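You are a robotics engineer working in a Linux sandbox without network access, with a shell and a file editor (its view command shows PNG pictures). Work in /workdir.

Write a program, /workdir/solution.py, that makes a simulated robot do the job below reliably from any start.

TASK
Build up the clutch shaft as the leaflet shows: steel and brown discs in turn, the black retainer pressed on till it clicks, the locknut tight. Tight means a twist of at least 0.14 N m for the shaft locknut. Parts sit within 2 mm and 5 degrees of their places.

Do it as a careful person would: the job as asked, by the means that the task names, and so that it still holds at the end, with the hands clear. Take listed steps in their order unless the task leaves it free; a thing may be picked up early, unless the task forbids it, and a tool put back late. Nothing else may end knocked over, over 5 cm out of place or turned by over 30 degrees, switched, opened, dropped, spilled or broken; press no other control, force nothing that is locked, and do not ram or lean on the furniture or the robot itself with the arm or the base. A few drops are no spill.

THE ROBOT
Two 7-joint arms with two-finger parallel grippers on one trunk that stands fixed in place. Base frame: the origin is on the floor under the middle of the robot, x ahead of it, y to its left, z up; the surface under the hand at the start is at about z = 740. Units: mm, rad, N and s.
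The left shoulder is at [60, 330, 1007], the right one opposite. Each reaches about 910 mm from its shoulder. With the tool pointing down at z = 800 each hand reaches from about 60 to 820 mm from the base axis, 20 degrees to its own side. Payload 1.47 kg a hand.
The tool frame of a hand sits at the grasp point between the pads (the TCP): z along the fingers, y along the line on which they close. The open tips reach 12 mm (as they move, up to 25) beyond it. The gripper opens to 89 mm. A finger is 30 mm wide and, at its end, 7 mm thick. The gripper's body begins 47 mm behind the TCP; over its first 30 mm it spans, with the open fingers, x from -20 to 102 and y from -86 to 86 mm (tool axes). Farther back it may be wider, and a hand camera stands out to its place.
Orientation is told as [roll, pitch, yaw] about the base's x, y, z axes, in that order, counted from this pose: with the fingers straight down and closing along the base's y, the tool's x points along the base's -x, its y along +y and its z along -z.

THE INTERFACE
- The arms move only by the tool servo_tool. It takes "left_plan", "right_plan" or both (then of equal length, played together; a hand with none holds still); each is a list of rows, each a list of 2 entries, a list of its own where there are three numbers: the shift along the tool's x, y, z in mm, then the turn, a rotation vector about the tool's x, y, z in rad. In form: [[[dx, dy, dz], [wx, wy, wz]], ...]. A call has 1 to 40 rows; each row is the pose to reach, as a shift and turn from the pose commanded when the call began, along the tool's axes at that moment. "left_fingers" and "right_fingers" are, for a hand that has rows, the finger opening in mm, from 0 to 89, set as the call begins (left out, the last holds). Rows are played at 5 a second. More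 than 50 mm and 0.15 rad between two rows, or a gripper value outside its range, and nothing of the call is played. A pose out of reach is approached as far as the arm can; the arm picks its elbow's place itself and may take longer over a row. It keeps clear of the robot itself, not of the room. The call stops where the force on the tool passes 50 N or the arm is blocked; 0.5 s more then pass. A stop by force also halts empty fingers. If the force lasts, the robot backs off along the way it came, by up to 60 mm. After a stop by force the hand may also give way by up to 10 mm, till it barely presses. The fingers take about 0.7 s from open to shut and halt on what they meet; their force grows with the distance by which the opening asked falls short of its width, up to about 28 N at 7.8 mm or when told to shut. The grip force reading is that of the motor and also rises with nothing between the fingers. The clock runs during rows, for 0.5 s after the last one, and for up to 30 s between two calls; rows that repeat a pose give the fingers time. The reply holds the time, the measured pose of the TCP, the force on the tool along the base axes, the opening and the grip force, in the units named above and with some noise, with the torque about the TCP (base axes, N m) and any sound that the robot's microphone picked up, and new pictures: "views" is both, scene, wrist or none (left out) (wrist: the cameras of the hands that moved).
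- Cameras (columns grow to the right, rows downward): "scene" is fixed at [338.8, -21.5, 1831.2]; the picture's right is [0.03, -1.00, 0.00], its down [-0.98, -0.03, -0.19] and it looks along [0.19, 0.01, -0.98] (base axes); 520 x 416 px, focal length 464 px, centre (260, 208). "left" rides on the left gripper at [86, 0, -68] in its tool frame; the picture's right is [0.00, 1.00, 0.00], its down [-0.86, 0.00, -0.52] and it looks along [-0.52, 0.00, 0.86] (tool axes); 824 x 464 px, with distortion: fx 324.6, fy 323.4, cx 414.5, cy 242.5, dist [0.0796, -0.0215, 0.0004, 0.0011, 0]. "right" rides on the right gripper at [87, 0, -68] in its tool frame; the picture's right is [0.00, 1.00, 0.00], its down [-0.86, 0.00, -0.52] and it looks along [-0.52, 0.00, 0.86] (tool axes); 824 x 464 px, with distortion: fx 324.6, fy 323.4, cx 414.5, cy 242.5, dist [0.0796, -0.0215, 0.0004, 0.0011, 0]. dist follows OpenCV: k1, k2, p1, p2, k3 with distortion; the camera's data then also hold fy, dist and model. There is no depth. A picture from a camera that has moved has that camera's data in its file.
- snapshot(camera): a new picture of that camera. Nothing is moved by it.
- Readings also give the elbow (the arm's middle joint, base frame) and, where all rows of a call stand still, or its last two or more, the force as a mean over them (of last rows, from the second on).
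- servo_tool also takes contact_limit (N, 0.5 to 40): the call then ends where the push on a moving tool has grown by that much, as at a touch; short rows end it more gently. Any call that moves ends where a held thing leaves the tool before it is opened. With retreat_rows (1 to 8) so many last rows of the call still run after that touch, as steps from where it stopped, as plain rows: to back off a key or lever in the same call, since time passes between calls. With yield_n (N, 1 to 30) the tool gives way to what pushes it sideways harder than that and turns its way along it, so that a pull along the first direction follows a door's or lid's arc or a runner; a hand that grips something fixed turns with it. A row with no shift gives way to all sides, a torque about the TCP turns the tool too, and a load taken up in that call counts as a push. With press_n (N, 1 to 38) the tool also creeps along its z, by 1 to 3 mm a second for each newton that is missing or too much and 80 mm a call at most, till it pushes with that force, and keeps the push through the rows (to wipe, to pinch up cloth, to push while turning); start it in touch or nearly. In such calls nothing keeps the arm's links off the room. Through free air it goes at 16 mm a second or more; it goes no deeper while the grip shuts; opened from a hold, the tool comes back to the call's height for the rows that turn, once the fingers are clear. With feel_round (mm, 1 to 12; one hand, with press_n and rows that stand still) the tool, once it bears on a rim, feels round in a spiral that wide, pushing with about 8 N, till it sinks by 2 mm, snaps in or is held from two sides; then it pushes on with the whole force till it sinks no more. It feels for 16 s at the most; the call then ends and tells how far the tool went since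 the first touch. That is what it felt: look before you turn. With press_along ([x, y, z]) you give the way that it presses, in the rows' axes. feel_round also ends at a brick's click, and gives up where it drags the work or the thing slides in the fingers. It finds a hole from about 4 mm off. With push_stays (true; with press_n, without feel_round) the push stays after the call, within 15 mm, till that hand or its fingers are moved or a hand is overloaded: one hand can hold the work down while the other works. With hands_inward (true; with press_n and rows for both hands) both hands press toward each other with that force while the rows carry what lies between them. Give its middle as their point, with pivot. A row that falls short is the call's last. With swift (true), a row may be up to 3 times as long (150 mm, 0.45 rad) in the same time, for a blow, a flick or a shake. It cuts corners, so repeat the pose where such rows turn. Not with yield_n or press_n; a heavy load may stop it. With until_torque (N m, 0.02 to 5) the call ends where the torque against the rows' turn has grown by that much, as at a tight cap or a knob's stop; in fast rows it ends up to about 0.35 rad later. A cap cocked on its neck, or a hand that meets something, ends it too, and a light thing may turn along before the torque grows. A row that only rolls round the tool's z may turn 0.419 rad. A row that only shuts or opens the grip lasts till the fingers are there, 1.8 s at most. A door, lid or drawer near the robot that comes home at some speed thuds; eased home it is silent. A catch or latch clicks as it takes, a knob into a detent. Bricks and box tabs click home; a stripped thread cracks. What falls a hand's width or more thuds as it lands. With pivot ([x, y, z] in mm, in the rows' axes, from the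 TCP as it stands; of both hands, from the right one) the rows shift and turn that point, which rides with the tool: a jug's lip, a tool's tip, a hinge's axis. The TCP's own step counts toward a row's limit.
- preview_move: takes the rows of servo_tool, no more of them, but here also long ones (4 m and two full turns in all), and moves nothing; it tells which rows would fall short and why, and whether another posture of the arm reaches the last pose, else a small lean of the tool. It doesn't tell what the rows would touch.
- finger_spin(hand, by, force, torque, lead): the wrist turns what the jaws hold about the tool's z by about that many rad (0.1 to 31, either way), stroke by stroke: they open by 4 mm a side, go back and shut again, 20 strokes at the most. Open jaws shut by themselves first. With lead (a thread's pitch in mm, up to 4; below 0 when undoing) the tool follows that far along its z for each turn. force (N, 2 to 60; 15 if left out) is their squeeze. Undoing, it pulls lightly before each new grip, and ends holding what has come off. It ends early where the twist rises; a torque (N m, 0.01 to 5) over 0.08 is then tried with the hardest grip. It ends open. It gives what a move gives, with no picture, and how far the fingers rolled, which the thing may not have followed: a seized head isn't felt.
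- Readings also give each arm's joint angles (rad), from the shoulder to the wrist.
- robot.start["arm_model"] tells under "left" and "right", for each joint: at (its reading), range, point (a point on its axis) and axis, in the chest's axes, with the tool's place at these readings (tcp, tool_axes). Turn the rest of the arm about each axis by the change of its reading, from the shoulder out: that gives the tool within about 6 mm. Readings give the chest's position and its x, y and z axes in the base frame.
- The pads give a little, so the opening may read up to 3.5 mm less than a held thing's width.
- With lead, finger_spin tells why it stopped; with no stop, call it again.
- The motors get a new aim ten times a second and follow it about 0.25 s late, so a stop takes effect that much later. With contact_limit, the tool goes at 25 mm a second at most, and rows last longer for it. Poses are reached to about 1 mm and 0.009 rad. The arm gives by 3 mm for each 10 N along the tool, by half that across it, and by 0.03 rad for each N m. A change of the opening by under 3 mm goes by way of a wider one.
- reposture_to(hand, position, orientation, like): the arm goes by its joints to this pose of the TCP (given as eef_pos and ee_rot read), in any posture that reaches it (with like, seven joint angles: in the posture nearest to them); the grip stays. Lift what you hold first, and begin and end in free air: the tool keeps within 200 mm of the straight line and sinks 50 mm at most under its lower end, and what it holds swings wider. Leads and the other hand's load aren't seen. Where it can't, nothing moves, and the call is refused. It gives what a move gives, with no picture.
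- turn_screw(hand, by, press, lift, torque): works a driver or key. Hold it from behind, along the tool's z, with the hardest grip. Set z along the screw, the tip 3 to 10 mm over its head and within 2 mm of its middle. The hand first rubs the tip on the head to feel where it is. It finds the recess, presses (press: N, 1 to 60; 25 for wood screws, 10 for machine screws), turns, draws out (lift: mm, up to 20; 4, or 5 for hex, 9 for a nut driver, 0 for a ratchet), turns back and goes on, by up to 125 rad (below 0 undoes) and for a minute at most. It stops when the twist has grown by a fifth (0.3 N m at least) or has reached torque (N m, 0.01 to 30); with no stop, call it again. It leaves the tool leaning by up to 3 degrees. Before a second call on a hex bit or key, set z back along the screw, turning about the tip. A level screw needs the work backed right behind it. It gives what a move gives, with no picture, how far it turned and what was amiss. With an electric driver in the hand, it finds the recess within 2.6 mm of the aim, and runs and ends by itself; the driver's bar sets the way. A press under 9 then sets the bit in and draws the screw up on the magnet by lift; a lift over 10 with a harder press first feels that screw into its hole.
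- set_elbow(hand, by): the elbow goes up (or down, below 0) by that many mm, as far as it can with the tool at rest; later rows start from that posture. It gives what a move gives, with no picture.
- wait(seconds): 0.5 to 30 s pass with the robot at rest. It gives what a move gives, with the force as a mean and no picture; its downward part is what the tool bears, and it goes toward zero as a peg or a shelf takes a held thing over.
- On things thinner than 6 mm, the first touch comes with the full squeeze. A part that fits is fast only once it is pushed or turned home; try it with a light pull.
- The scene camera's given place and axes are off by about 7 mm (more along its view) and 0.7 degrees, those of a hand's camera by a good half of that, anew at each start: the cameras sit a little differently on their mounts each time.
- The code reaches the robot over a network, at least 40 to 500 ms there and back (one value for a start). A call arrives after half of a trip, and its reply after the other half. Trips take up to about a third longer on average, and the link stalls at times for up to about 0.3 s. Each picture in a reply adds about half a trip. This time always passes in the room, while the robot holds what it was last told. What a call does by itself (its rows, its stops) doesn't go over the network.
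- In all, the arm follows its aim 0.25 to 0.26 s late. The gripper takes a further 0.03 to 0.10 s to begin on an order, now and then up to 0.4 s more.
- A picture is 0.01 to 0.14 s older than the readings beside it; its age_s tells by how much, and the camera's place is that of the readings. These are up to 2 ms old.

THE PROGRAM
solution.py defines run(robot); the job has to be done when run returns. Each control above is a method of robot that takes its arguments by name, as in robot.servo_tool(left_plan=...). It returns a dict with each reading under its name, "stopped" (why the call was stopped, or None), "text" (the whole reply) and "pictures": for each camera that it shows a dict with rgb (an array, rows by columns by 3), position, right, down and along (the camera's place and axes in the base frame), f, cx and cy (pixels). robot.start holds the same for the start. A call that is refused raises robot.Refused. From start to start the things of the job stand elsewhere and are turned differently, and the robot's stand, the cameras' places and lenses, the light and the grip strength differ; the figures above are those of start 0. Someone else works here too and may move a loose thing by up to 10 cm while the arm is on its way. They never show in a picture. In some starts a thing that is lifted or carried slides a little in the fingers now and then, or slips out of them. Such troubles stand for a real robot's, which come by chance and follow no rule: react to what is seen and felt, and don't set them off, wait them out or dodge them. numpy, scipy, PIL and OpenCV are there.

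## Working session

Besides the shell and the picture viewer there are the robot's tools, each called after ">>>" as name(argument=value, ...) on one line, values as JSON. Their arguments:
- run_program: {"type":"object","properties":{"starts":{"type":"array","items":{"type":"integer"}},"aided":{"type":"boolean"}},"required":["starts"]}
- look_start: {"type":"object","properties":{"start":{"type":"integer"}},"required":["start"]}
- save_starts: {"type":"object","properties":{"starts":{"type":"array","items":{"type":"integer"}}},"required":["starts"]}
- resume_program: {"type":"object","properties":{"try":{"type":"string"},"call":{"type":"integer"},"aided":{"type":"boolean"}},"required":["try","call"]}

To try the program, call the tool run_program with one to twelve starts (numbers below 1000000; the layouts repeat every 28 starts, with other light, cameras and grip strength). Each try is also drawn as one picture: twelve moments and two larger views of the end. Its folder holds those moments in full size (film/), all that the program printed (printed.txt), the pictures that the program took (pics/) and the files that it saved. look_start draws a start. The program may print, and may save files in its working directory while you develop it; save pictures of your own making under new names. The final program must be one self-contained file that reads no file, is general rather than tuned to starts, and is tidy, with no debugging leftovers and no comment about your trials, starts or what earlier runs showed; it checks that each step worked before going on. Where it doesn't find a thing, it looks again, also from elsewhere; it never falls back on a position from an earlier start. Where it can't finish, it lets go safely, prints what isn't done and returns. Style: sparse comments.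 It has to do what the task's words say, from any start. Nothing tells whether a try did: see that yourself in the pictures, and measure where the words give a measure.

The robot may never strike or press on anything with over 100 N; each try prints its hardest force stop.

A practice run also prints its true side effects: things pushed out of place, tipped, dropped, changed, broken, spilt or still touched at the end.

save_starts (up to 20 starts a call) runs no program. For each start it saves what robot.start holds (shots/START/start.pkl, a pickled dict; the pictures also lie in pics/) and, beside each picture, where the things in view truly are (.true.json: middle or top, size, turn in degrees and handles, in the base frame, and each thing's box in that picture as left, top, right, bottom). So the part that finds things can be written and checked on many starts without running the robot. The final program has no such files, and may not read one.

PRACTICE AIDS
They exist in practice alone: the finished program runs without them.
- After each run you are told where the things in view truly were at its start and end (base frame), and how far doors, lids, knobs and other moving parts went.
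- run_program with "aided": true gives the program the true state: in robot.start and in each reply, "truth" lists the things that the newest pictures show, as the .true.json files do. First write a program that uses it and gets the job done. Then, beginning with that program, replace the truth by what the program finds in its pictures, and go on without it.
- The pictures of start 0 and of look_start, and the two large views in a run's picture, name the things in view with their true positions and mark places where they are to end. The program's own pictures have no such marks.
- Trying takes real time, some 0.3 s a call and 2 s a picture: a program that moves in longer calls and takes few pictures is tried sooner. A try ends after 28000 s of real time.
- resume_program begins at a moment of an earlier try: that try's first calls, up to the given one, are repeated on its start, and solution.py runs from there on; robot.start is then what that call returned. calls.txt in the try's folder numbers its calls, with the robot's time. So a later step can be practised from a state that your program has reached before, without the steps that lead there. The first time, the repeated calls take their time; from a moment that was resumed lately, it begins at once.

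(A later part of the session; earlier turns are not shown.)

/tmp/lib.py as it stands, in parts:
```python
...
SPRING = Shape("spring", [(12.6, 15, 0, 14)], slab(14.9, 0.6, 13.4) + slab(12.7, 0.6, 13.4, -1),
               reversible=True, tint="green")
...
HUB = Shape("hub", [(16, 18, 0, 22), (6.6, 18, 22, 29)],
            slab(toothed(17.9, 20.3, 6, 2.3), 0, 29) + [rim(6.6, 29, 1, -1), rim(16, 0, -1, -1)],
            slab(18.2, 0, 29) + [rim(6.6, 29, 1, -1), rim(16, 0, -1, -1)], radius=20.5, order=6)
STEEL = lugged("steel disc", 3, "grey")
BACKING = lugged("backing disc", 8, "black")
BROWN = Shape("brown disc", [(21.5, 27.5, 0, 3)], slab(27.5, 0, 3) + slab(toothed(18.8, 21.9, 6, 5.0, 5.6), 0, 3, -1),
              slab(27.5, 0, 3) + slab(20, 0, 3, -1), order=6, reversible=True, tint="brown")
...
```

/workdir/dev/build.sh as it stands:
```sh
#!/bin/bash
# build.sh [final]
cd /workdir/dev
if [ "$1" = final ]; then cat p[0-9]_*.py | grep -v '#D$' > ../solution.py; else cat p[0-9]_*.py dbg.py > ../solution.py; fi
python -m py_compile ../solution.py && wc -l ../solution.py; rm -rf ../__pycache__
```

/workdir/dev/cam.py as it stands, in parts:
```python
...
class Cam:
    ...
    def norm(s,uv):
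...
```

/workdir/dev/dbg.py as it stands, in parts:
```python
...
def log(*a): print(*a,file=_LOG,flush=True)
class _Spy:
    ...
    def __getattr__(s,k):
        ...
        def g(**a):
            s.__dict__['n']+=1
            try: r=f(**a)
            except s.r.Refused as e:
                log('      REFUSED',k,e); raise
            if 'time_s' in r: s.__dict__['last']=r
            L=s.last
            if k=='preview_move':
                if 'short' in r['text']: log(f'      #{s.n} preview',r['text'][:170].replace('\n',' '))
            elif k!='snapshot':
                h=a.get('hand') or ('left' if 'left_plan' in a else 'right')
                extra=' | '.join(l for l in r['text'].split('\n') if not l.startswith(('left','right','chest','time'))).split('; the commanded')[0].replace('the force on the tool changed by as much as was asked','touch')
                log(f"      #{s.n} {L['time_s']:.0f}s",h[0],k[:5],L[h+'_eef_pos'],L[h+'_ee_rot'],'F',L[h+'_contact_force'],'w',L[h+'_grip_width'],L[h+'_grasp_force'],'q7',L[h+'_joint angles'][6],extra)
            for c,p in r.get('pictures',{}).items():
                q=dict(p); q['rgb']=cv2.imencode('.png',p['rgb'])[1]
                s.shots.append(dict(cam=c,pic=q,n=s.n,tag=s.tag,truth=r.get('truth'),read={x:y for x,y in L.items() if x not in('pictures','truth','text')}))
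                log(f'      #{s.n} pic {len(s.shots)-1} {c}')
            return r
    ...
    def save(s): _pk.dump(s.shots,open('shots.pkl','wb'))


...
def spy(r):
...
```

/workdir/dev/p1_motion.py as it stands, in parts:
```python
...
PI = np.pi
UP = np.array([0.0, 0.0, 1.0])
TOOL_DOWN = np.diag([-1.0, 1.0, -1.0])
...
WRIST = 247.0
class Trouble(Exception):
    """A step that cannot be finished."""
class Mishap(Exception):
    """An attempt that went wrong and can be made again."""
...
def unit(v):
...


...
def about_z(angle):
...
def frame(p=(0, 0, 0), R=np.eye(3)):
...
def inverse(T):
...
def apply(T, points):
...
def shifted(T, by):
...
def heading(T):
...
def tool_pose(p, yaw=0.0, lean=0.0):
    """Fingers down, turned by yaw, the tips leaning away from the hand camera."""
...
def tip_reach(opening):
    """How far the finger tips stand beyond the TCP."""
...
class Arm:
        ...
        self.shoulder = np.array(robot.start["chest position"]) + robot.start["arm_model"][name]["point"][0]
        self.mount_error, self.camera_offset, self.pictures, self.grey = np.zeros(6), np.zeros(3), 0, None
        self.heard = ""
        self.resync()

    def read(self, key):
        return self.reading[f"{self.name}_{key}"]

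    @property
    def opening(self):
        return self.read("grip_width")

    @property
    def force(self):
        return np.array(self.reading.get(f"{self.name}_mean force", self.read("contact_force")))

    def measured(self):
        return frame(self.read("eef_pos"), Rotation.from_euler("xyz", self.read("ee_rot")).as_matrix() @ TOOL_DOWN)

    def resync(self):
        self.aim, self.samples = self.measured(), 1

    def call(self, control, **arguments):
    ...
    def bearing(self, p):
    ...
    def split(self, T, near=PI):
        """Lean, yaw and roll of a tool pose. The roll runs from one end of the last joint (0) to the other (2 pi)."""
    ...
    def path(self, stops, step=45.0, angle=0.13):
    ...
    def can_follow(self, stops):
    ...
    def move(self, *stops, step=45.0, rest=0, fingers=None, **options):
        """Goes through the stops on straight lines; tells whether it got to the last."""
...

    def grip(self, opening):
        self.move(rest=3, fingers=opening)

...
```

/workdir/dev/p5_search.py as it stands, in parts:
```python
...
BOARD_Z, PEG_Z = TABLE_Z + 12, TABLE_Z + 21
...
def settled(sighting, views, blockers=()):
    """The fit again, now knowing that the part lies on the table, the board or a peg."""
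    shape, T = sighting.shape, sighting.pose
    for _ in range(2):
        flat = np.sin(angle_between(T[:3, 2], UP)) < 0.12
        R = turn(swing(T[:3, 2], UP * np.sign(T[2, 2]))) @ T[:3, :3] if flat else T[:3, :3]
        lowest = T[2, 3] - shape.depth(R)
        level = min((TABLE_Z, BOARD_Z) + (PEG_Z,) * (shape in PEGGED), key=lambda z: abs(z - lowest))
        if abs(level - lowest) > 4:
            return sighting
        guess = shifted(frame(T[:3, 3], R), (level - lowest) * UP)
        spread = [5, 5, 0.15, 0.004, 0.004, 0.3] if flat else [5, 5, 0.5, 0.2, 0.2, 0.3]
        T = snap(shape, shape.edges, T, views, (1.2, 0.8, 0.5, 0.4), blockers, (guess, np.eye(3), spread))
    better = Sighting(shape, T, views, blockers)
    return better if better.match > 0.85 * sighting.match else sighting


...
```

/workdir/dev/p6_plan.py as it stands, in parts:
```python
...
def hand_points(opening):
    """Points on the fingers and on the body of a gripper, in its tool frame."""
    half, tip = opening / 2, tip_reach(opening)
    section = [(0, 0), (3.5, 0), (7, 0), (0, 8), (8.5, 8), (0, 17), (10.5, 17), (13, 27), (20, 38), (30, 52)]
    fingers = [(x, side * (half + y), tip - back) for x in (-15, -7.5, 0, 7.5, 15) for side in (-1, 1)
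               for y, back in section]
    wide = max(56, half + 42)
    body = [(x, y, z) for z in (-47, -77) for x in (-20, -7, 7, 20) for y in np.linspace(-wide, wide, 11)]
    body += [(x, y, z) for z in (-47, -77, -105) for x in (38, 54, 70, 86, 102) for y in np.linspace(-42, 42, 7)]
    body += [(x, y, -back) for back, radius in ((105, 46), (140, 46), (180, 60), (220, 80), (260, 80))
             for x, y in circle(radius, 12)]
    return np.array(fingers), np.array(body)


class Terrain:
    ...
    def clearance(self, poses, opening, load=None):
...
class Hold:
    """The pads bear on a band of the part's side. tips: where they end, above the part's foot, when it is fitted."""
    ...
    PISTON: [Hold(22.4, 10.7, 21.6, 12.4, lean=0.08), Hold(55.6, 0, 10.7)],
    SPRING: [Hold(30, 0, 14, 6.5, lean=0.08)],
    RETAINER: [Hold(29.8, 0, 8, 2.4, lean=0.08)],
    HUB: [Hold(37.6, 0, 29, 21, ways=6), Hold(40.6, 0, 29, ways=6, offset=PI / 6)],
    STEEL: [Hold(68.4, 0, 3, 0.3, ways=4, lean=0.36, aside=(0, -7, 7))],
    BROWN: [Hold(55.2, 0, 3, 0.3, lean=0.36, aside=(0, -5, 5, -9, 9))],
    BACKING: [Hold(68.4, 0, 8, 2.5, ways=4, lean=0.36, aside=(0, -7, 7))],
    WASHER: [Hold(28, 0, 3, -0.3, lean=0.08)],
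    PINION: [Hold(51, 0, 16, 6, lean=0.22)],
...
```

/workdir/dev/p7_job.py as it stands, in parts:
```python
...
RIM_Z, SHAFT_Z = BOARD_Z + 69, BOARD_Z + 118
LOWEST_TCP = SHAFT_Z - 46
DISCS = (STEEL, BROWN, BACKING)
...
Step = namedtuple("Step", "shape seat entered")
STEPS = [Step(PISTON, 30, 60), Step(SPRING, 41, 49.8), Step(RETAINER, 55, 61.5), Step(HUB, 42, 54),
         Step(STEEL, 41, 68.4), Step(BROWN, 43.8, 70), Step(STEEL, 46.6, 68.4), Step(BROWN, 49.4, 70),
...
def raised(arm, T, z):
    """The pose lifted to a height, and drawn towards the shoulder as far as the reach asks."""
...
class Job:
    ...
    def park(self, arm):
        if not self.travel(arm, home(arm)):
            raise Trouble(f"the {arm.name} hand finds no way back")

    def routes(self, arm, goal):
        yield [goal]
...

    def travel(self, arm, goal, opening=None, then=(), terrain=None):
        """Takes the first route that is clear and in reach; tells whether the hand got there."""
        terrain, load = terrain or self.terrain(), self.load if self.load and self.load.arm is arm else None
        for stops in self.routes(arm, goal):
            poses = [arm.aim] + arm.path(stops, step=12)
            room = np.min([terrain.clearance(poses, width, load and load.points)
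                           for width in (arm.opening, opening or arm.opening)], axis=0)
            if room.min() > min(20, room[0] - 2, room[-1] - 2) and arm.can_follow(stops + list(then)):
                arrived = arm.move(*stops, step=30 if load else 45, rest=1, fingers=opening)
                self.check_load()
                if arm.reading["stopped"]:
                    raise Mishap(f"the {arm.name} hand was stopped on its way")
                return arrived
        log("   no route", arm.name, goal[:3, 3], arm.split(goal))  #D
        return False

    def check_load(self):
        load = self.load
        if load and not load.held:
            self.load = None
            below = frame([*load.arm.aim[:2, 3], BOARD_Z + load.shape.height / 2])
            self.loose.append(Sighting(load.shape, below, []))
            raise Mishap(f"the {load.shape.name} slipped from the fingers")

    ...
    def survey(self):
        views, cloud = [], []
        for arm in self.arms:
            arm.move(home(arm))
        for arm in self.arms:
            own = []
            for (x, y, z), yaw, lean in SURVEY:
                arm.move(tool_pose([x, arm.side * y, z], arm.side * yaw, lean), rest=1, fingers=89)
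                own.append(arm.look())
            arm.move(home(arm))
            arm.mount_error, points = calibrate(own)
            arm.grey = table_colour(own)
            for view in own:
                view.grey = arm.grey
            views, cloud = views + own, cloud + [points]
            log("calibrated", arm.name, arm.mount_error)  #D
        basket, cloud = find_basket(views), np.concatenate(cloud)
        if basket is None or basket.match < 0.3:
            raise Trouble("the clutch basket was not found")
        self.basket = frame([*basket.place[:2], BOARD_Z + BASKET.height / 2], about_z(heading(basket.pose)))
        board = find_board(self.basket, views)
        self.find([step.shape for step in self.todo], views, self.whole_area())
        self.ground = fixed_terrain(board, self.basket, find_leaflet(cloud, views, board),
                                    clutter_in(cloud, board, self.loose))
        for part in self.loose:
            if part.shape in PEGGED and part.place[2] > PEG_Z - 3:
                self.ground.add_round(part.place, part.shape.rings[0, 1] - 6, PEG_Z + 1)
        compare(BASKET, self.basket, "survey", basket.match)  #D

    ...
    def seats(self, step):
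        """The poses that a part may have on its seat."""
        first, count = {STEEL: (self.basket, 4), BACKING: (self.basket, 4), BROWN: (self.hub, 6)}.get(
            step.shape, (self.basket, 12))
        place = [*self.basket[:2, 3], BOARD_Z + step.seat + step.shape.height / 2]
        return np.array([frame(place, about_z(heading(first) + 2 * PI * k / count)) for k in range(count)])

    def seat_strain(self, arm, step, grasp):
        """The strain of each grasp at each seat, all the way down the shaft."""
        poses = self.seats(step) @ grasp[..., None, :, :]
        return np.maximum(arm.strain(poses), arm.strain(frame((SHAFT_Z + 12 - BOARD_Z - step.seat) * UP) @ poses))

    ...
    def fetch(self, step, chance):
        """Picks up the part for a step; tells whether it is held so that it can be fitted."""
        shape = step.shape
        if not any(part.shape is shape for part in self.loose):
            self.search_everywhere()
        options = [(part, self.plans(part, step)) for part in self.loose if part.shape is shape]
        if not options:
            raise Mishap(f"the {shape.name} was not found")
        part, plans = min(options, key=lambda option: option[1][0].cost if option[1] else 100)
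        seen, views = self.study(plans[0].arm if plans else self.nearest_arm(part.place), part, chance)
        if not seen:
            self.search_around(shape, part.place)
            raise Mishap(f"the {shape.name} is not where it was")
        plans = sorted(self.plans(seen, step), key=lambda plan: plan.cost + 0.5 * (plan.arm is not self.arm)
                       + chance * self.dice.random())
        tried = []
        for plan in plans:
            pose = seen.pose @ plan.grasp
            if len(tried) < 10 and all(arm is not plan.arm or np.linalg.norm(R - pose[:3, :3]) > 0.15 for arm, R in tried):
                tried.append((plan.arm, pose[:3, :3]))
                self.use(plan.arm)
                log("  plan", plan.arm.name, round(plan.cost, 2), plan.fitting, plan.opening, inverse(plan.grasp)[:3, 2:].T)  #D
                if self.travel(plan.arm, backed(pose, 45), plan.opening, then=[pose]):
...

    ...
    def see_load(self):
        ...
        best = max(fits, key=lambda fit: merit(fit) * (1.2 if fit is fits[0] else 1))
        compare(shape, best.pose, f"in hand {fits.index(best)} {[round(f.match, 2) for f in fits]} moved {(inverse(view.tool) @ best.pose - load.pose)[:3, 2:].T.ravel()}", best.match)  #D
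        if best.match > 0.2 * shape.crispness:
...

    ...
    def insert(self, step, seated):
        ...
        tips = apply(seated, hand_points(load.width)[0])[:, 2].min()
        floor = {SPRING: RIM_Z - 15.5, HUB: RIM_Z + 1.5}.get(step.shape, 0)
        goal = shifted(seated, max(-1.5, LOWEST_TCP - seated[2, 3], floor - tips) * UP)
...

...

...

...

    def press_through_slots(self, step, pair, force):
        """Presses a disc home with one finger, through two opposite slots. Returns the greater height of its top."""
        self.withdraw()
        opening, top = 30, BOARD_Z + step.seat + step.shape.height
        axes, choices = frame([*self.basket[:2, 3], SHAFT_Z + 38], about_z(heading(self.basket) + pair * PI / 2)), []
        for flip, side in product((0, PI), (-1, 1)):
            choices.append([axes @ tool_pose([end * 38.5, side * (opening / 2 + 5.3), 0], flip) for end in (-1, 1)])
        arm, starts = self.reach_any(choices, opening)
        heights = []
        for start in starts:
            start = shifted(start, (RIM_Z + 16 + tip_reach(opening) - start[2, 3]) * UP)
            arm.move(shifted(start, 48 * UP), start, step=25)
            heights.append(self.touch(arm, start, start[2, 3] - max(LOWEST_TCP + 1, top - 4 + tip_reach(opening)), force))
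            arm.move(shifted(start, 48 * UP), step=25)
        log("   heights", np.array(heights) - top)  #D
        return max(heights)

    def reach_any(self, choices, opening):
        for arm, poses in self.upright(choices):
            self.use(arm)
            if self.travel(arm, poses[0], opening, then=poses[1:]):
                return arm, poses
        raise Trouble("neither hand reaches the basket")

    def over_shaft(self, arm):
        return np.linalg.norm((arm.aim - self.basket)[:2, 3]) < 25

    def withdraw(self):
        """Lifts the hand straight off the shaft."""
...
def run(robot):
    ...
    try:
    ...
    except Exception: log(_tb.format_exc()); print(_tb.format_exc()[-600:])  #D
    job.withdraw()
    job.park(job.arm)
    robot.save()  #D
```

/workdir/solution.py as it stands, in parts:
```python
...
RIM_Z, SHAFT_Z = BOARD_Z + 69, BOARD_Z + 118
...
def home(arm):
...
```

```bash
cd /workdir/dev; python - <<'E'
s=open('p1_motion.py').read()
s=s.replace('''    def grip(self, opening):''','''    def reposture(self, T):
        """Goes to a pose by the joints, ending with the elbow straight above the line of the arm."""
        joints = self.read("joint angles")
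        like = [-self.side * self.bearing(T[:3, 3] - WRIST * T[:3, 2]), 0, 0, joints[3], 0, joints[5], self.split(T)[2] - PI]
        try:
            self.call("reposture_to", hand=self.name, position=T[:3, 3].tolist(), like=[float(q) for q in like],
                      orientation=Rotation.from_matrix(T[:3, :3] @ TOOL_DOWN).as_euler("xyz").tolist())
        except self.robot.Refused:
            return False
        self.resync()
        return True

    def grip(self, opening):''')
open('p1_motion.py','w').write(s)
s=open('dbg.py').read()
s=s.replace("'q7',L[h+'_joint angles'][6]","'q',np.array(L[h+'_joint angles'])[[0,1,2,4,6]]")
open('dbg.py','w').write(s)
E
cat > x_slot.py <<'E'

def run(robot):
    robot=spy(robot)
    a=Arm(robot,'right'); l=Arm(robot,'left'); l.reposture(home(l)); a.reposture(home(a))
    for yaw,slot in ((0,-1),(-PI/2,0)):
        B=np.array([555.,-20.,0])
        axes=frame(B,about_z(yaw))
        def P(off,depth): return axes@tool_pose([-38.5,-(15+off),RIM_Z-depth+tip_reach(30)],0)
        a.move(P(5,-70),fingers=30,rest=2)
        a.move(P(5,-10))
        for depth in (4,8,11,14,17,20,24):
            off=5 if depth<10 else mid
            if not a.move(P(off,depth),step=2,contact_limit=3): print('stopped',depth)
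            res=[]
            for o in (12,0):
                a.move(P(o,depth),step=0.4,contact_limit=1.8); a.move(rest=2)
                res.append(-apply(inverse(axes),a.measured()[:3,3])[1]-a.opening/2)
                f=np.linalg.norm(a.force)
                res.append(f)
                a.move(P(off,depth),step=1)
            mid=(res[0]+res[2])/2
            t=[t['centre'] for t in robot.snapshot(camera='right')['truth'] if 'basket' in t['name']]
            print(yaw,depth,np.array(res),t)
            a.move(P(mid,depth),step=1)
        a.move(P(mid,-70),step=10)
    robot.save()
E
cat p[0-9]_*.py dbg.py x_slot.py > ../solution.py
```

```text
(no output)
```

>>> run_program(starts=[2], aided=true)

```text
start 2: the program ran to its end; ended at 191 s after 134 calls; force stops 0; side effects: none; picture: runs/014_start2/film.png
truly, at the start (base frame, mm): clutch piston middle [441.0, 101.0, 751.0], turned -115.0 degrees; green return spring middle [597.0, 281.0, 759.0], turned -16.0 degrees; splined hub middle [684.0, 6.0, 766.0], turned 142.0 degrees; lugged steel disc middle [710.0, 85.0, 762.0], turned -90.0 degrees; brown sintered disc middle [710.0, -125.0, 762.0], turned -90.0 degrees; lugged steel disc middle [640.0, 185.0, 762.0], turned -90.0 degrees; brown sintered disc middle [640.0, -225.0, 762.0], turned -90.0 degrees; lugged steel disc middle [710.0, 285.0, 762.0], turned -90.0 degrees; brown sintered disc middle [710.0, -325.0, 762.0], turned -90.0 degrees; thick backing disc middle [733.0, 185.0, 765.0], turned -90.0 degrees; brass thrust washer middle [530.0, -145.0, 762.0], turned -90.0 degrees; clutch pinion middle [629.0, -309.0, 760.0], turned 129.0 degrees; blue sealed bearing middle [476.0, -206.0, 757.0], turned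 12.0 degrees; black spring retainer middle [500.0, 288.0, 756.0], turned -130.0 degrees; shaft locknut middle [535.0, -239.0, 759.0], turned -114.0 degrees; clutch basket middle [555.0, -20.0, 811.0], turned -90.0 degrees
truly, at the end (base frame, mm): clutch piston middle [441.0, 101.0, 751.0], turned -115.0 degrees; green return spring middle [597.0, 281.0, 759.0], turned -16.0 degrees; splined hub middle [684.0, 6.0, 766.0], turned 142.0 degrees; lugged steel disc middle [710.0, 85.0, 762.0], turned -90.0 degrees; brown sintered disc middle [710.0, -125.0, 762.0], turned -90.0 degrees; lugged steel disc middle [640.0, 185.0, 762.0], turned -90.0 degrees; brown sintered disc middle [640.0, -225.0, 762.0], turned -90.0 degrees; lugged steel disc middle [710.0, 285.0, 762.0], turned -90.0 degrees; brown sintered disc middle [710.0, -325.0, 762.0], turned -90.0 degrees; thick backing disc middle [733.0, 185.0, 765.0], turned -90.0 degrees; brass thrust washer middle [530.0, -145.0, 762.0], turned -90.0 degrees; clutch pinion middle [629.0, -309.0, 760.0], turned 129.0 degrees; blue sealed bearing middle [476.0, -206.0, 757.0], turned 12.0 degrees; black spring retainer middle [500.0, 288.0, 756.0], turned -130.0 degrees; shaft locknut middle [535.0, -239.0, 759.0], turned -114.0 degrees; clutch basket middle [555.0, -20.0, 811.0], turned -90.0 degrees
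0 4 [8.45 0.66 0.9  0.22] [[555.0, -20.0, 811.0]]
0 8 [ 8.05  0.87 -0.5   0.03] [[555.0, -20.0, 811.0]]
stopped 11
0 11 [8.05 0.74 5.4  1.89] [[555.0, -20.0, 811.0]]
0 14 [7.75 0.8  5.95 0.72] [[555.0, -20.0, 811.0]]
0 17 [7.45 0.48 5.85 0.55] [[555.0, -20.0, 811.0]]
0 20 [8.   0.65 6.1  0.71] [[555.0, -20.0, 811.0]]
0 24 [7.65 0.67 6.05 0.53] [[555.0, -20.0, 811.0]]
-1.5707963267948966 4 [ 8.85  0.33 -0.15  0.29] [[555.0, -20.0, 811.0]]
-1.5707963267948966 8 [7.9  0.74 0.75 0.27] [[555.0, -20.0, 811.0]]
stopped 11
-1.5707963267948966 11 [7.7  0.61 5.05 2.39] [[555.0, -20.0, 811.0]]
-1.5707963267948966 14 [8.1  0.87 6.2  0.7 ] [[555.0, -20.0, 811.0]]
-1.5707963267948966 17 [8.   0.81 6.1  0.81] [[555.0, -20.0, 811.0]]
-1.5707963267948966 20 [7.65 0.49 6.05 0.63] [[555.0, -20.0, 811.0]]
-1.5707963267948966 24 [7.7  0.87 6.   1.11] [[555.0, -20.0, 811.0]]
```

```bash
cd /workdir; grep -v pic runs/014_start2/log.txt | sed -n '1,6p;60,70p' | cut -c1-220; awk '/STEP spring/,/STEP retainer/' runs/013_start2/log.txt | tail -14 | cut -c1-200; grep -n "def reposture" dev/p1_motion.py
```

```text
      #1 2s l repos [329.9, 449.9, 1019.8] [0.003, 0.0, 1.003] F [0.3, -0.5, -0.1] w 88.6 0.1 q [-0.23 -0.64 -0.14 -0.09 -2.46] 
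      #2 5s r repos [329.8, -450.6, 1019.9] [0.0, 0.0, -1.0] F [1.0, -0.1, -0.2] w 88.9 0.0 q [-0.23 -0.64 -0.15 -0.09 -2.47] 
      #3 8s r servo [515.8, -39.1, 915.5] [0.002, 0.004, 0.002] F [0.0, 0.2, 0.3] w 29.6 0.0 q [ 0.3   0.29  0.29 -0.09 -2.51] 
      #4 9s r servo [516.6, -39.5, 856.0] [-0.004, 0.002, 0.002] F [0.4, 0.0, -0.2] w 29.6 0.1 q [ 0.31  0.38  0.28 -0.14 -2.48] 
      #5 12s r servo [517.0, -39.8, 841.4] [-0.004, 0.002, 0.002] F [0.3, 0.3, -0.5] w 29.6 0.0 q [ 0.31  0.4   0.28 -0.15 -2.48] 
      #6 15s r servo [517.0, -43.6, 842.7] [-0.002, 0.0, 0.002] F [0.0, 0.7, 0.3] w 30.1 0.2 q [ 0.3   0.39  0.28 -0.14 -2.48] stopped in row 13 (right hand): touch
      #67 95s r servo [516.3, -41.6, 822.1] [-0.004, 0.0, 0.0] F [0.2, 0.2, -0.5] w 29.7 0.1 q [ 0.3   0.43  0.29 -0.17 -2.46] 
      #68 98s r servo [516.5, -42.3, 915.3] [0.003, 0.003, -0.002] F [-0.3, -0.5, 0.1] w 29.7 0.0 q [ 0.27  0.29  0.33 -0.1  -2.51] 
      #69 102s r servo [535.1, 17.9, 916.3] [-0.003, 0.007, -1.569] F [-0.3, 0.2, -0.2] w 29.7 0.0 q [ 0.52  0.44  0.14 -0.06 -0.9 ] 
      #70 103s r servo [535.9, 19.1, 856.8] [-0.002, 0.007, -1.569] F [0.8, -0.4, 0.8] w 29.7 0.1 q [ 0.52  0.52  0.14 -0.07 -0.9 ] 
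      #71 105s r servo [535.2, 18.2, 841.5] [-0.003, 0.007, -1.569] F [-0.2, 0.5, 0.6] w 29.7 0.1 q [ 0.52  0.53  0.14 -0.08 -0.89] 
      #72 108s r servo [531.3, 18.2, 842.7] [-0.002, 0.007, -1.569] F [-0.5, 0.3, 1.0] w 29.7 0.2 q [ 0.52  0.52  0.14 -0.08 -0.89] stopped in row 12 (right hand): touch
      #73 109s r servo [531.3, 18.3, 842.6] [-0.002, 0.007, -1.569] F [0.1, 0.1, 0.0] w 29.7 0.2 q [ 0.52  0.52  0.14 -0.08 -0.89] 
      #74 111s r servo [535.1, 18.4, 842.1] [0.0, -0.002, -1.576] F [0.1, 0.0, 0.0] w 29.7 0.0 q [ 0.52  0.53  0.13 -0.09 -0.88] 
      #75 114s r servo [540.4, 18.3, 842.4] [0.0, -0.002, -1.576] F [-0.3, 0.6, -0.2] w 29.7 0.1 q [ 0.52  0.55  0.13 -0.09 -0.88] 
      #76 116s r servo [540.3, 18.4, 842.5] [0.0, -0.002, -1.576] F [0.0, -0.1, -0.1] w 29.7 0.1 q [ 0.52  0.55  0.13 -0.09 -0.88] 
      #77 117s r servo [535.2, 18.7, 841.9] [0.0, -0.002, -1.576] F [-0.2, 0.0, -0.4] w 29.7 0.1 q [ 0.52  0.54  0.13 -0.09 -0.88] 
  in hand 0 [np.float64(0.72), np.float64(0.74), np.float64(0.54), np.float64(0.43)] moved [-0.02 -0.    0.   -0.6   0.04 -0.13] spring [555.41 -18.29 889.7 ] tilt 1 yaw 0 m 0.72 | err [0.41 0.71 0.7 
  hover basket [554.41 -18.99 811.  ] tilt 0 yaw 0 m 0.56 | err [-0.59  1.01  0.  ] true tilt 0 dyaw 0.4
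      #111 174s l servo [554.6, -19.1, 906.7] [0.0, -0.01, 1.049] F [0.0, -0.4, 0.0] w 29.0 28.0 q7 -0.908 
      #112 183s l servo [555.0, -19.9, 832.7] [0.0, -0.01, 1.049] F [-0.5, -0.1, 2.6] w 29.0 27.6 q7 -0.869 
   foot 801.0 margin 0
      #113 189s l servo [554.5, -19.7, 832.6] [0.0, -0.016, 1.052] F [2.6, -1.3, 2.5] w 30.9 0.2 q7 -0.864 
      #114 190s l servo [554.5, -19.7, 832.6] [0.0, -0.016, 1.052] F [0.7, -0.9, 3.0] w 30.9 0.1 q7 -0.864 
      #115 191s l servo [553.9, -17.2, 858.8] [0.0, 0.002, 1.051] F [0.5, 0.2, -1.9] w 34.1 0.1 q7 -0.88 
      #116 193s l servo [553.9, -18.1, 860.5] [-0.002, 0.004, 1.049] F [0.7, -0.4, 0.0] w 19.0 0.0 q7 -0.883 
      #117 196s l servo [554.4, -19.2, 832.0] [-0.002, 0.004, 1.049] F [0.1, -0.2, 0.7] w 19.0 0.4 q7 -0.873 stopped in row 13 (left hand): touch
      #118 198s l servo [554.6, -19.3, 860.4] [-0.002, 0.004, 1.049] F [0.9, -0.5, -0.3] w 19.0 0.1 q7 -0.885 
   top -0.2
      #119 199s l servo [553.9, -19.2, 907.6] [-0.002, 0.004, 1.049] F [-0.1, 0.1, -0.9] w 19.0 0.0 q7 -0.908 
STEP retainer 0
228:    def reposture(self, T):
```

```bash
cd /workdir/dev; python - <<'E'
def sub(f,pairs):
    s=open(f).read()
    for a,b in pairs:
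        assert s.count(a)==1,(f,a,s.count(a))
        s=s.replace(a,b)
    open(f,'w').write(s)
open('edit.py','w').write('''def sub(f,*pairs):
    s=open('/workdir/dev/'+f).read()
    for a,b in zip(pairs[::2],pairs[1::2]):
        assert s.count(a)==1,(f,a,s.count(a))
        s=s.replace(a,b)
    open('/workdir/dev/'+f,'w').write(s)
def between(f,a,b,new):
    s=open('/workdir/dev/'+f).read()
    assert s.count(a)==1,(f,a,s.count(a))
    i=s.index(a); j=s.index(b,i+len(a)) if b else len(s)
    open('/workdir/dev/'+f,'w').write(s[:i]+new+s[j:])
''')
from edit import *
sub('p6_plan.py',"section = [(0, 0), (3.5, 0), (7, 0), (0, 8), (8.5, 8), (0, 17), (10.5, 17), (13, 27), (20, 38), (30, 52)]",
 "section = [(0, 0), (4, 0), (7.6, 0), (0, 10), (7.6, 10), (14, 11), (0, 22), (14, 26), (20, 38), (30, 52)]",
 "Hold(30, 0, 14, 6.5, lean=0.08)","Hold(29.6, 0, 14, 8, lean=0.08)",
 "Hold(68.4, 0, 3, 0.3, ways=4","Hold(68.4, 0, 3, -0.8, ways=4",
 "Hold(55.2, 0, 3, 0.3, lean","Hold(55.2, 0, 3, -0.6, lean",
 "Hold(28, 0, 3, -0.3, lean","Hold(28, 0, 3, -0.7, lean")
sub('p5_search.py',"[5, 5, 0.15, 0.004, 0.004, 0.3] if flat","[5, 5, 0.05, 0.004, 0.004, 0.3] if flat")
between('p7_job.py',"    def travel(self","    def check_load",'''    def straighten(self, arm):
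        """Undoes the twist that builds up in the shoulder, high over everything."""
        above = raised(arm, arm.aim, 920)
        high = raised(arm, shifted(above, [min(0, self.basket[0, 3] + 120 - above[0, 3]), 0, 0]), 980)
        arm.move(above, high, step=30)
        if arm.aim[2, 3] > 915 or arm.aim[2, 3] > 830 and not self.over_shaft(arm):
            arm.reposture(high)
        self.check_load()

    def travel(self, arm, goal, opening=None, then=()):
        """Takes the first route that is clear and in reach; tells whether the hand got there."""
        terrain, load = self.terrain(), self.load if self.load and self.load.arm is arm else None
        if arm.twist > 0.9 and np.linalg.norm((goal - arm.aim)[:3] * [100, 100, 100, 1]) > 40:
            self.straighten(arm)
        for stops in self.routes(arm, goal):
            poses = [arm.aim] + arm.path(stops, step=12)
            room = np.min([terrain.clearance(poses, width, load and load.points)
                           for width in (arm.opening, opening or arm.opening)], axis=0)
            if room.min() > min(20, room[0] - 2, room[-1] - 2) and arm.can_follow(stops + list(then)):
                arrived = arm.move(*stops, step=30 if load else 45, rest=1, fingers=opening)
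                self.check_load()
                if arm.reading["stopped"]:
                    raise Mishap(f"the {arm.name} hand was stopped on its way")
                return arrived
        log("   no route", arm.name, goal[:3, 3], arm.split(goal))  #D
        return False

''')
sub('p1_motion.py','''    @property
    def force(self):''','''    @property
    def twist(self):
        return abs(self.read("joint angles")[2])

    @property
    def force(self):''')
sub('p7_job.py','''        if not self.travel(arm, home(arm)):
            raise Trouble(f"the {arm.name} hand finds no way back")''','''        if not self.travel(arm, home(arm)):
            self.straighten(arm)
            if not arm.reposture(home(arm)):
                raise Trouble(f"the {arm.name} hand finds no way back")''',
'''        for arm in self.arms:
            arm.move(home(arm))
''','''        for arm in self.arms:
            arm.reposture(home(arm))
''',
'''    def seat_strain(self, arm, step, grasp):
        """The strain of each grasp at each seat, all the way down the shaft."""
        poses = self.seats(step) @ grasp[..., None, :, :]
        return np.maximum(''','''    def seat_poses(self, step, grasp):
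        """The tool's poses for each grasp at each seat. Deep in the basket, the fingers need its slots."""
        if step.shape not in DISCS:
            spin = np.zeros(grasp.shape) + np.eye(4)
            across = unit(grasp[..., :2, 1])
            spin[..., 0, :2], spin[..., 1, :2] = across[..., ::-1] * [1, -1], across
            grasp = spin @ grasp
        return self.seats(step) @ grasp[..., None, :, :]

    def seat_strain(self, arm, step, grasp):
        poses = self.seat_poses(step, grasp)
        return np.maximum(''',
'''        first, count = {STEEL: (self.basket, 4), BACKING: (self.basket, 4), BROWN: (self.hub, 6)}.get(
            step.shape, (self.basket, 12))
''','''        first = self.hub if step.shape is BROWN else self.basket
        count = 6 if step.shape is BROWN else 12 if step.seat + step.shape.height > 70 else 4
''',
"        poses = self.seats(step) @ grasp\n","        poses = self.seat_poses(step, grasp)\n",
"floor = {SPRING: RIM_Z - 15.5, HUB: RIM_Z + 1.5}","floor = {SPRING: RIM_Z - 14, HUB: RIM_Z + 1.5}",
"Step(SPRING, 41, 49.8)","Step(SPRING, 41, 50.5)",
'''    job.withdraw()
    job.park(job.arm)
    robot.save()  #D
''','''    robot.save()  #D
    job.withdraw()
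    job.park(job.arm)
''',
"{[round(f.match, 2) for f in fits]}","{np.array([f.match for f in fits])}",
"inverse(plan.grasp)[:3, 2:].T)","inverse(plan.grasp)[:3, 2:].T.ravel())")
between('p7_job.py',"    def press_through_slots","    def reach_any",'''    def press_through_slots(self, step, pair, force):
        """Presses a disc home with one finger, through two opposite slots. Returns the greater height of its top."""
        self.withdraw()
        opening, top = 30, BOARD_Z + step.seat + step.shape.height
        axes = frame([*self.basket[:2, 3], SHAFT_Z + 38], about_z(heading(self.basket) + pair * PI / 2))
        arm, starts = self.reach_any([[axes @ tool_pose([end * 38.5, side * (opening / 2 + 4.2), 0], flip) for end in (-1, 1)]
                                      for flip, side in product((0, PI), (-1, 1))], opening)
        heights = []
        for start in starts:
            def tips_at(z):
                return shifted(start, (z + tip_reach(opening) - start[2, 3]) * UP)

            arm.move(start, tips_at(RIM_Z + 14), step=25)
            if arm.move(tips_at(max(RIM_Z - 7, top - 4)), step=2.5, contact_limit=force) and top < RIM_Z - 5:
                # The finger is thicker higher up, and fits the slot only with its pad close to the slot's edge.
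                aside = axes[:3, 1] * np.sign(apply(inverse(axes), start[:3, 3])[1])
                arm.move(shifted(arm.aim, 6 * aside), step=0.8, contact_limit=2)
                start = frame([*(arm.aim[:2, 3] - 0.8 * aside[:2]), start[2, 3]], start[:3, :3])
                arm.move(tips_at(RIM_Z - 7), tips_at(max(LOWEST_TCP + 1 - tip_reach(opening), top - 4)),
                         step=2.5, contact_limit=force)
            heights.append(arm.measured()[2, 3] - tip_reach(arm.opening))
            arm.move(start, step=15)
        log("   heights", np.array(heights) - top)  #D
        return max(heights)

''')
E
./build.sh
```

```text
1729 ../solution.py
```

>>> run_program(starts=[2,0,3], aided=true)

```text
start 2: the program ran to its end; ended at 1176 s after 704 calls; force stops 0; side effects: none; picture: runs/015_start2/film.png
truly, at the start (base frame, mm): clutch piston middle [441.0, 101.0, 751.0], turned -115.0 degrees; green return spring middle [597.0, 281.0, 759.0], turned -16.0 degrees; splined hub middle [684.0, 6.0, 766.0], turned 142.0 degrees; lugged steel disc middle [710.0, 85.0, 762.0], turned -90.0 degrees; brown sintered disc middle [710.0, -125.0, 762.0], turned -90.0 degrees; lugged steel disc middle [640.0, 185.0, 762.0], turned -90.0 degrees; brown sintered disc middle [640.0, -225.0, 762.0], turned -90.0 degrees; lugged steel disc middle [710.0, 285.0, 762.0], turned -90.0 degrees; brown sintered disc middle [710.0, -325.0, 762.0], turned -90.0 degrees; thick backing disc middle [733.0, 185.0, 765.0], turned -90.0 degrees; brass thrust washer middle [530.0, -145.0, 762.0], turned -90.0 degrees; clutch pinion middle [629.0, -309.0, 760.0], turned 129.0 degrees; blue sealed bearing middle [476.0, -206.0, 757.0], turned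 12.0 degrees; black spring retainer middle [500.0, 288.0, 756.0], turned -130.0 degrees; shaft locknut middle [535.0, -239.0, 759.0], turned -114.0 degrees; clutch basket middle [555.0, -20.0, 811.0], turned -90.0 degrees
truly, at the end (base frame, mm): splined hub middle [555.0, -20.0, 809.0], turned 119.0 degrees; lugged steel disc middle [554.0, -20.0, 806.0], turned -91.0 degrees; lugged steel disc middle [554.0, -20.0, 800.0], turned -91.0 degrees; lugged steel disc middle [554.0, -20.0, 794.0], turned -89.0 degrees; thick backing disc middle [554.0, -20.0, 814.0], turned -90.0 degrees; clutch pinion middle [555.0, -20.0, 834.0], turned 119.0 degrees; blue sealed bearing middle [554.0, -20.0, 847.0], turned 27.0 degrees; shaft locknut middle [536.0, -239.0, 759.0], turned -114.0 degrees; teal t-shirt middle [372.0, 703.0, 794.0], its own corners (two of the hem, then the upper outer ends) [[432.0, 709.0, 746.0], [421.0, 735.0, 745.0], [453.0, 703.0, 758.0], [411.0, 798.0, 783.0]], the middle of its top edge [353.0, 752.0, 848.0], 10% lying open; orange cloth middle [561.0, -548.0, 758.0], its own corners [[546.0, -565.0, 741.0], [500.0, -489.0, 741.0], [581.0, -458.0, 741.0], [600.0, -623.0, 741.0]], 26% lying open; grey laundry tote middle [480.0, 690.0, 782.0], turned -180.0 degrees; red t-shirt middle [590.0, 681.0, 796.0], its own corners (two of the hem, then the upper outer ends) [[650.0, 618.0, 745.0], [644.0, 666.0, 746.0], [593.0, 800.0, 745.0], [685.0, 681.0, 745.0]], the middle of its top edge [584.0, 749.0, 817.0], 12% lying open; checked cloth middle [674.0, -537.0, 762.0], its own corners [[727.0, -575.0, 742.0], [708.0, -467.0, 748.0], [653.0, -410.0, 755.0], [653.0, -618.0, 741.0]], 29% lying open
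Trying again: the locknut was not gripped as meant.
Trying again: the locknut was not gripped as meant.
Trying again: the locknut was not gripped as meant.
Trying again: the locknut was not gripped as meant.
Trying again: the locknut was not gripped as meant.
Trying again: the locknut was not gripped as meant.
Trying again: the locknut was not gripped as meant.
Trying again: the locknut was not gripped as meant.
Trying again: the locknut was not gripped as meant.
Trying again: the locknut was not gripped as meant.
Trying again: the locknut was not gripped as meant.
Trying again: the locknut was not gripped as meant.
Not done: the locknut could not be fitted. Still to fit: locknut.

start 0: the program ran to its end; ended at 1395 s after 768 calls; force stops 0; side effects: none; picture: runs/015_start0/film.png
truly, at the start (base frame, mm): clutch piston middle [452.0, 98.0, 757.0], turned 17.0 degrees; green return spring middle [664.0, 372.0, 747.0], turned 15.0 degrees; splined hub middle [666.0, -56.0, 766.0], turned 124.0 degrees; lugged steel disc middle [710.0, 85.0, 762.0], turned -90.0 degrees; brown sintered disc middle [710.0, -125.0, 762.0], turned -90.0 degrees; lugged steel disc middle [640.0, 185.0, 762.0], turned -90.0 degrees; brown sintered disc middle [640.0, -225.0, 762.0], turned -90.0 degrees; lugged steel disc middle [710.0, 285.0, 762.0], turned -90.0 degrees; brown sintered disc middle [710.0, -325.0, 762.0], turned -90.0 degrees; thick backing disc middle [733.0, 185.0, 765.0], turned -90.0 degrees; brass thrust washer middle [530.0, -145.0, 762.0], turned -90.0 degrees; clutch pinion middle [496.0, -221.0, 760.0], turned 60.0 degrees; blue sealed bearing middle [480.0, -299.0, 757.0], turned -130.0 degrees; black spring retainer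 middle [381.0, 247.0, 744.0], turned -129.0 degrees; shaft locknut middle [649.0, 2.0, 759.0], turned -162.0 degrees; clutch basket middle [555.0, -20.0, 811.0], turned -90.0 degrees
truly, at the end (base frame, mm): splined hub middle [555.0, -20.0, 809.0], turned 135.0 degrees; lugged steel disc middle [556.0, -20.0, 806.0], turned 0.0 degrees; lugged steel disc middle [555.0, -19.0, 800.0], turned -89.0 degrees; lugged steel disc middle [555.0, -20.0, 794.0], turned -89.0 degrees; thick backing disc middle [556.0, -20.0, 814.0], turned -90.0 degrees; clutch pinion middle [555.0, -19.0, 834.0], turned 105.0 degrees; blue sealed bearing middle [555.0, -20.0, 847.0], turned -98.0 degrees; shaft locknut middle [649.0, 2.0, 759.0], turned -162.0 degrees; teal t-shirt middle [372.0, 703.0, 794.0], its own corners (two of the hem, then the upper outer ends) [[432.0, 709.0, 746.0], [421.0, 735.0, 745.0], [453.0, 703.0, 758.0], [411.0, 798.0, 783.0]], the middle of its top edge [353.0, 752.0, 848.0], 10% lying open; orange cloth middle [561.0, -548.0, 758.0], its own corners [[546.0, -565.0, 741.0], [500.0, -489.0, 741.0], [581.0, -458.0, 741.0], [600.0, -623.0, 741.0]], 26% lying open; grey laundry tote middle [480.0, 690.0, 782.0], turned -180.0 degrees; red t-shirt middle [590.0, 681.0, 796.0], its own corners (two of the hem, then the upper outer ends) [[650.0, 618.0, 745.0], [644.0, 666.0, 746.0], [593.0, 800.0, 745.0], [685.0, 681.0, 745.0]], the middle of its top edge [584.0, 749.0, 817.0], 12% lying open; checked cloth middle [674.0, -537.0, 762.0], its own corners [[727.0, -575.0, 742.0], [708.0, -467.0, 748.0], [653.0, -410.0, 755.0], [653.0, -618.0, 741.0]], 29% lying open
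Trying again: the retainer has moved.
Trying again: the retainer is not where it was.
Trying again: the locknut was not gripped as meant.
Trying again: the locknut was not gripped as meant.
Trying again: the locknut was not gripped as meant.
Trying again: the locknut was not gripped as meant.
Trying again: the locknut was not gripped as meant.
Trying again: the locknut was not gripped as meant.
Trying again: the locknut was not gripped as meant.
Trying again: the locknut was not gripped as meant.
Trying again: the locknut was not gripped as meant.
Trying again: the locknut was not gripped as meant.
Trying again: the locknut was not gripped as meant.
Trying again: the locknut was not gripped as meant.
Not done: the locknut could not be fitted. Still to fit: locknut.

start 3: the program ran to its end; ended at 1243 s after 728 calls; force stops 0; side effects: none; picture: runs/015_start3/film.png
truly, at the start (base frame, mm): clutch piston middle [618.0, 189.0, 763.0], turned 1.0 degrees; green return spring middle [650.0, 461.0, 754.0], turned -108.0 degrees; splined hub middle [818.0, 345.0, 754.0], turned 128.0 degrees; lugged steel disc middle [710.0, 185.0, 762.0], turned -90.0 degrees; brown sintered disc middle [710.0, -25.0, 762.0], turned -90.0 degrees; lugged steel disc middle [640.0, 285.0, 762.0], turned -90.0 degrees; brown sintered disc middle [640.0, -125.0, 762.0], turned -90.0 degrees; lugged steel disc middle [710.0, 385.0, 762.0], turned -90.0 degrees; brown sintered disc middle [710.0, -225.0, 762.0], turned -90.0 degrees; thick backing disc middle [733.0, 285.0, 765.0], turned -90.0 degrees; brass thrust washer middle [530.0, -45.0, 762.0], turned -90.0 degrees; clutch pinion middle [530.0, -259.0, 760.0], turned 67.0 degrees; blue sealed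 bearing middle [408.0, -185.0, 745.0], turned -14.0 degrees; black spring retainer middle [436.0, 169.0, 744.0], turned 149.0 degrees; shaft locknut middle [439.0, -128.0, 747.0], turned 150.0 degrees; clutch basket middle [555.0, 80.0, 811.0], turned -90.0 degrees
truly, at the end (base frame, mm): thick backing disc middle [555.0, 79.0, 814.0], turned -90.0 degrees; clutch pinion middle [555.0, 79.0, 834.0], turned 90.0 degrees; blue sealed bearing middle [555.0, 80.0, 847.0], turned 39.0 degrees; shaft locknut middle [440.0, -129.0, 747.0], turned 150.0 degrees; orange cloth middle [561.0, -448.0, 758.0], its own corners [[546.0, -465.0, 741.0], [500.0, -389.0, 741.0], [581.0, -358.0, 741.0], [600.0, -523.0, 741.0]], 26% lying open; checked cloth middle [674.0, -437.0, 762.0], its own corners [[727.0, -475.0, 742.0], [708.0, -367.0, 748.0], [653.0, -310.0, 755.0], [653.0, -518.0, 741.0]], 29% lying open
Trying again: the brown disc slipped from the fingers.
Trying again: the locknut was not gripped as meant.
Trying again: the locknut was not gripped as meant.
Trying again: the locknut was not gripped as meant.
Trying again: the locknut was not gripped as meant.
Trying again: the locknut was not gripped as meant.
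Trying again: the locknut was not gripped as meant.
Trying again: the locknut was not gripped as meant.
Trying again: the locknut was not gripped as meant.
Trying again: the locknut was not gripped as meant.
Trying again: the locknut was not gripped as meant.
Trying again: the locknut was not gripped as meant.
Trying again: the locknut was not gripped as meant.
Not done: the locknut could not be fitted. Still to fit: locknut.
```

```bash
cd /workdir; awk '/STEP locknut 0/,/STEP locknut 1/' runs/015_start2/log.txt | cut -c1-210; for s in 2 0 3; do echo == $s; grep -E "STEP|MISHAP|foot|heights|top |no route" runs/015_start$s/log.txt | grep -v "locknut" | cut -c1-60 | tr -s ' ' | tr '\n' ';' | sed 's/STEP/\n/g; s/margin 0;//g'; echo; grep -c repos runs/015_start$s/log.txt; grep -c "preview" runs/015_start$s/log.txt; done
```

```text
STEP locknut 0
      #530 946s l servo [329.3, 449.0, 1019.8] [-0.003, -0.002, 0.996] F [-0.1, -0.9, -0.4] w 16.1 0.0 q [-0.35 -0.64 -0.05 -0.03 -2.53] 
      #532 948s r servo [562.3, -279.8, 872.5] [-0.005, 0.0, -1.0] F [0.4, -0.7, 0.2] w 88.6 0.1 q [ 0.5   0.25 -0.42  0.13 -2.13] 
      #533 pic 72 right
      #535 952s r servo [556.9, -207.1, 827.0] [-0.003, -0.007, -2.173] F [-0.4, 0.0, -0.4] w 88.6 0.1 q [ 0.74  0.38 -0.52  0.26 -0.91] 
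      #536 pic 73 right
  close locknut [ 535.32 -238.73  761.39] tilt 1 yaw 7 m 0.62 | err [0.32 0.27 2.39] true tilt 0 dyaw 0.9
  plan right 0.0 True 35.4 [ 0.    0.   -1.    0.    0.   22.68]
      #538 954s r servo [535.0, -239.3, 826.3] [-0.002, -0.001, -1.986] F [-0.4, -0.3, -0.4] w 35.3 0.1 q [ 0.7   0.29 -0.52  0.21 -1.12] 
      #539 pic 74 right
  before locknut [ 535.13 -239.73  759.01] tilt 0 yaw 8 m 0.52 | err [ 0.13 -0.73  0.01] true tilt 0 dyaw 1.5
      #540 956s r servo [535.8, -240.4, 803.8] [0.003, -0.003, -1.965] F [0.4, -0.5, 0.1] w 35.3 0.1 q [ 0.67  0.34 -0.49  0.24 -1.16] 
      #541 958s r servo [535.2, -240.2, 781.5] [0.003, -0.003, -1.965] F [-0.6, 1.0, 0.0] w 35.3 0.0 q [ 0.65  0.38 -0.46  0.28 -1.19] 
      #542 960s r servo [535.2, -240.1, 781.8] [0.005, -0.003, -1.965] F [-0.2, -0.6, 1.1] w 27.6 28.2 q [ 0.65  0.38 -0.46  0.28 -1.19] 
      #543 961s r servo [535.2, -240.1, 781.8] [0.005, -0.003, -1.965] F [0.1, -0.3, 0.0] w 35.6 0.0 q [ 0.65  0.38 -0.46  0.28 -1.19] 
      #544 963s r servo [535.5, -240.5, 826.5] [-0.002, -0.002, -1.964] F [-0.7, -0.8, -1.0] w 35.6 0.1 q [ 0.67  0.28 -0.5   0.2  -1.13] 
MISHAP the locknut was not gripped as meant
STEP locknut 1
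== 2

 piston 0; foot 786.5  top -0.2;
 spring 0; foot 806.1  foot 797.7  top -0.1;
 retainer 0; foot 807.4  top 0.1;
 hub 0; foot 829.4  foot 796.9  top 0.5;
 steel disc 0; foot 821.1 margin 1.8; heights [ 4.01 15.41]; top 15.4; heights [4.49 4.9 ]; top 4.9;
 brown disc 0; foot 822.1 margin 0.8; heights [1.38 1.4 ]; top 1.4;
 steel disc 0; foot 822.0 margin 3.0; heights [-0.21 9.31]; top 9.3; heights [-0.29 -0.2 ]; top -0.2;
 brown disc 0; foot 822.2 margin 0.8; heights [2.53 0.01]; top 2.5; heights [-0.38 -0.08]; top -0.1;
 steel disc 0; foot 822.6 margin 2.4; heights [4.92 3.12]; top 4.9; heights [-0.18 -0.45]; top -0.2;
 brown disc 0; foot 822.7 margin 1.2; heights [0.09 0.1 ]; top 0.1;
 backing disc 0; foot 824.1  foot 817.5  heights [0.13 0.01]; top 0.1;
 washer 0; foot 866.3  foot 822.1  top 0.6;
 pinion 0; foot 826.9  top 0.5;
 bearing 0; foot 850.9  foot 842.0  top 0.3;
5
0
== 0

 piston 0; foot 786.3  top -0.2;
 spring 0; foot 800.0  top -0.2;
 retainer 0;MISHAP the retainer has moved;
 retainer 1;MISHAP the retainer is not where it was;
 retainer 2; foot 808.3  top 0.1;
 hub 0; foot 801.0  top 0.5;
 steel disc 0; foot 823.6 margin 2.8; foot 821.1 margin 2.8; heights [4.01 3.81]; top 4.0;
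 brown disc 0; foot 822.9 margin 1.4; heights [0.68 0.89]; top 0.9;
 steel disc 0; foot 820.8 margin 1.2; heights [-0.19 -0.28]; top -0.2;
 brown disc 0; foot 822.3 margin 1.0; heights [ 7.91 -3.11]; top 7.9; heights [-2.89 1.12]; top 1.1;
 steel disc 0; foot 828.5 margin 0.9; foot 825.4 margin 0.9; foot 829.0 margin 3.8; foot 824.8 margin 3.8; foot 828.9 margin 4.2; foot 828.0 margin 4.2;
 steel disc 1; foot 829.1  foot 823.9  foot 826.4  foot 819.6  heights [ 4. -0.1]; top 4.0; heights [ 0.02 -0.18]; top 0.0;
 brown disc 0; foot 821.7 margin 0.0; heights [0.08 0.18]; top 0.2;
 backing disc 0; foot 816.5  heights [0.2 0.12]; top 0.2;
 washer 0; foot 824.0  top 0.3;
 pinion 0; foot 869.3  foot 826.6  top 0.5;
 bearing 0; foot 869.5  foot 841.9  top 0.4;
6
0
== 3

 piston 0; foot 785.8  top -0.4;
 spring 0; foot 799.5  top -0.1;
 retainer 0; foot 807.7  top 0.2;
 hub 0;
 hub 1; foot 801.6  top 0.5;
 steel disc 0; foot 819.7 margin 1.4; heights [ 8.78 17.18]; top 17.2; heights [3.88 4.08]; top 4.1;
 brown disc 0;MISHAP the brown disc slipped from the fingers;
 brown disc 1; foot 822.3 margin 1.1; heights [1.41 1.91]; top 1.9;
 steel disc 0; foot 819.7 margin 0.4; heights [-0.24 -0.29]; top -0.2;
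 brown disc 0; foot 823.1 margin 1.6; heights [-0.09 -0.39]; top -0.1;
 steel disc 0; foot 821.1 margin 2.5; heights [0.23 0.02]; top 0.2;
 brown disc 0; foot 827.1 margin 6.6; heights [0.2 6.98]; top 7.0; heights [ 0.61 -0.5 ]; top 0.6;
 backing disc 0; foot 814.5  heights [0.17 0. ]; top 0.2;
 washer 0; foot 850.6  foot 824.6  top 0.4;
 pinion 0; foot 827.0  top 0.4;
 bearing 0; foot 850.2  foot 841.9  top 0.3;
7
0
```

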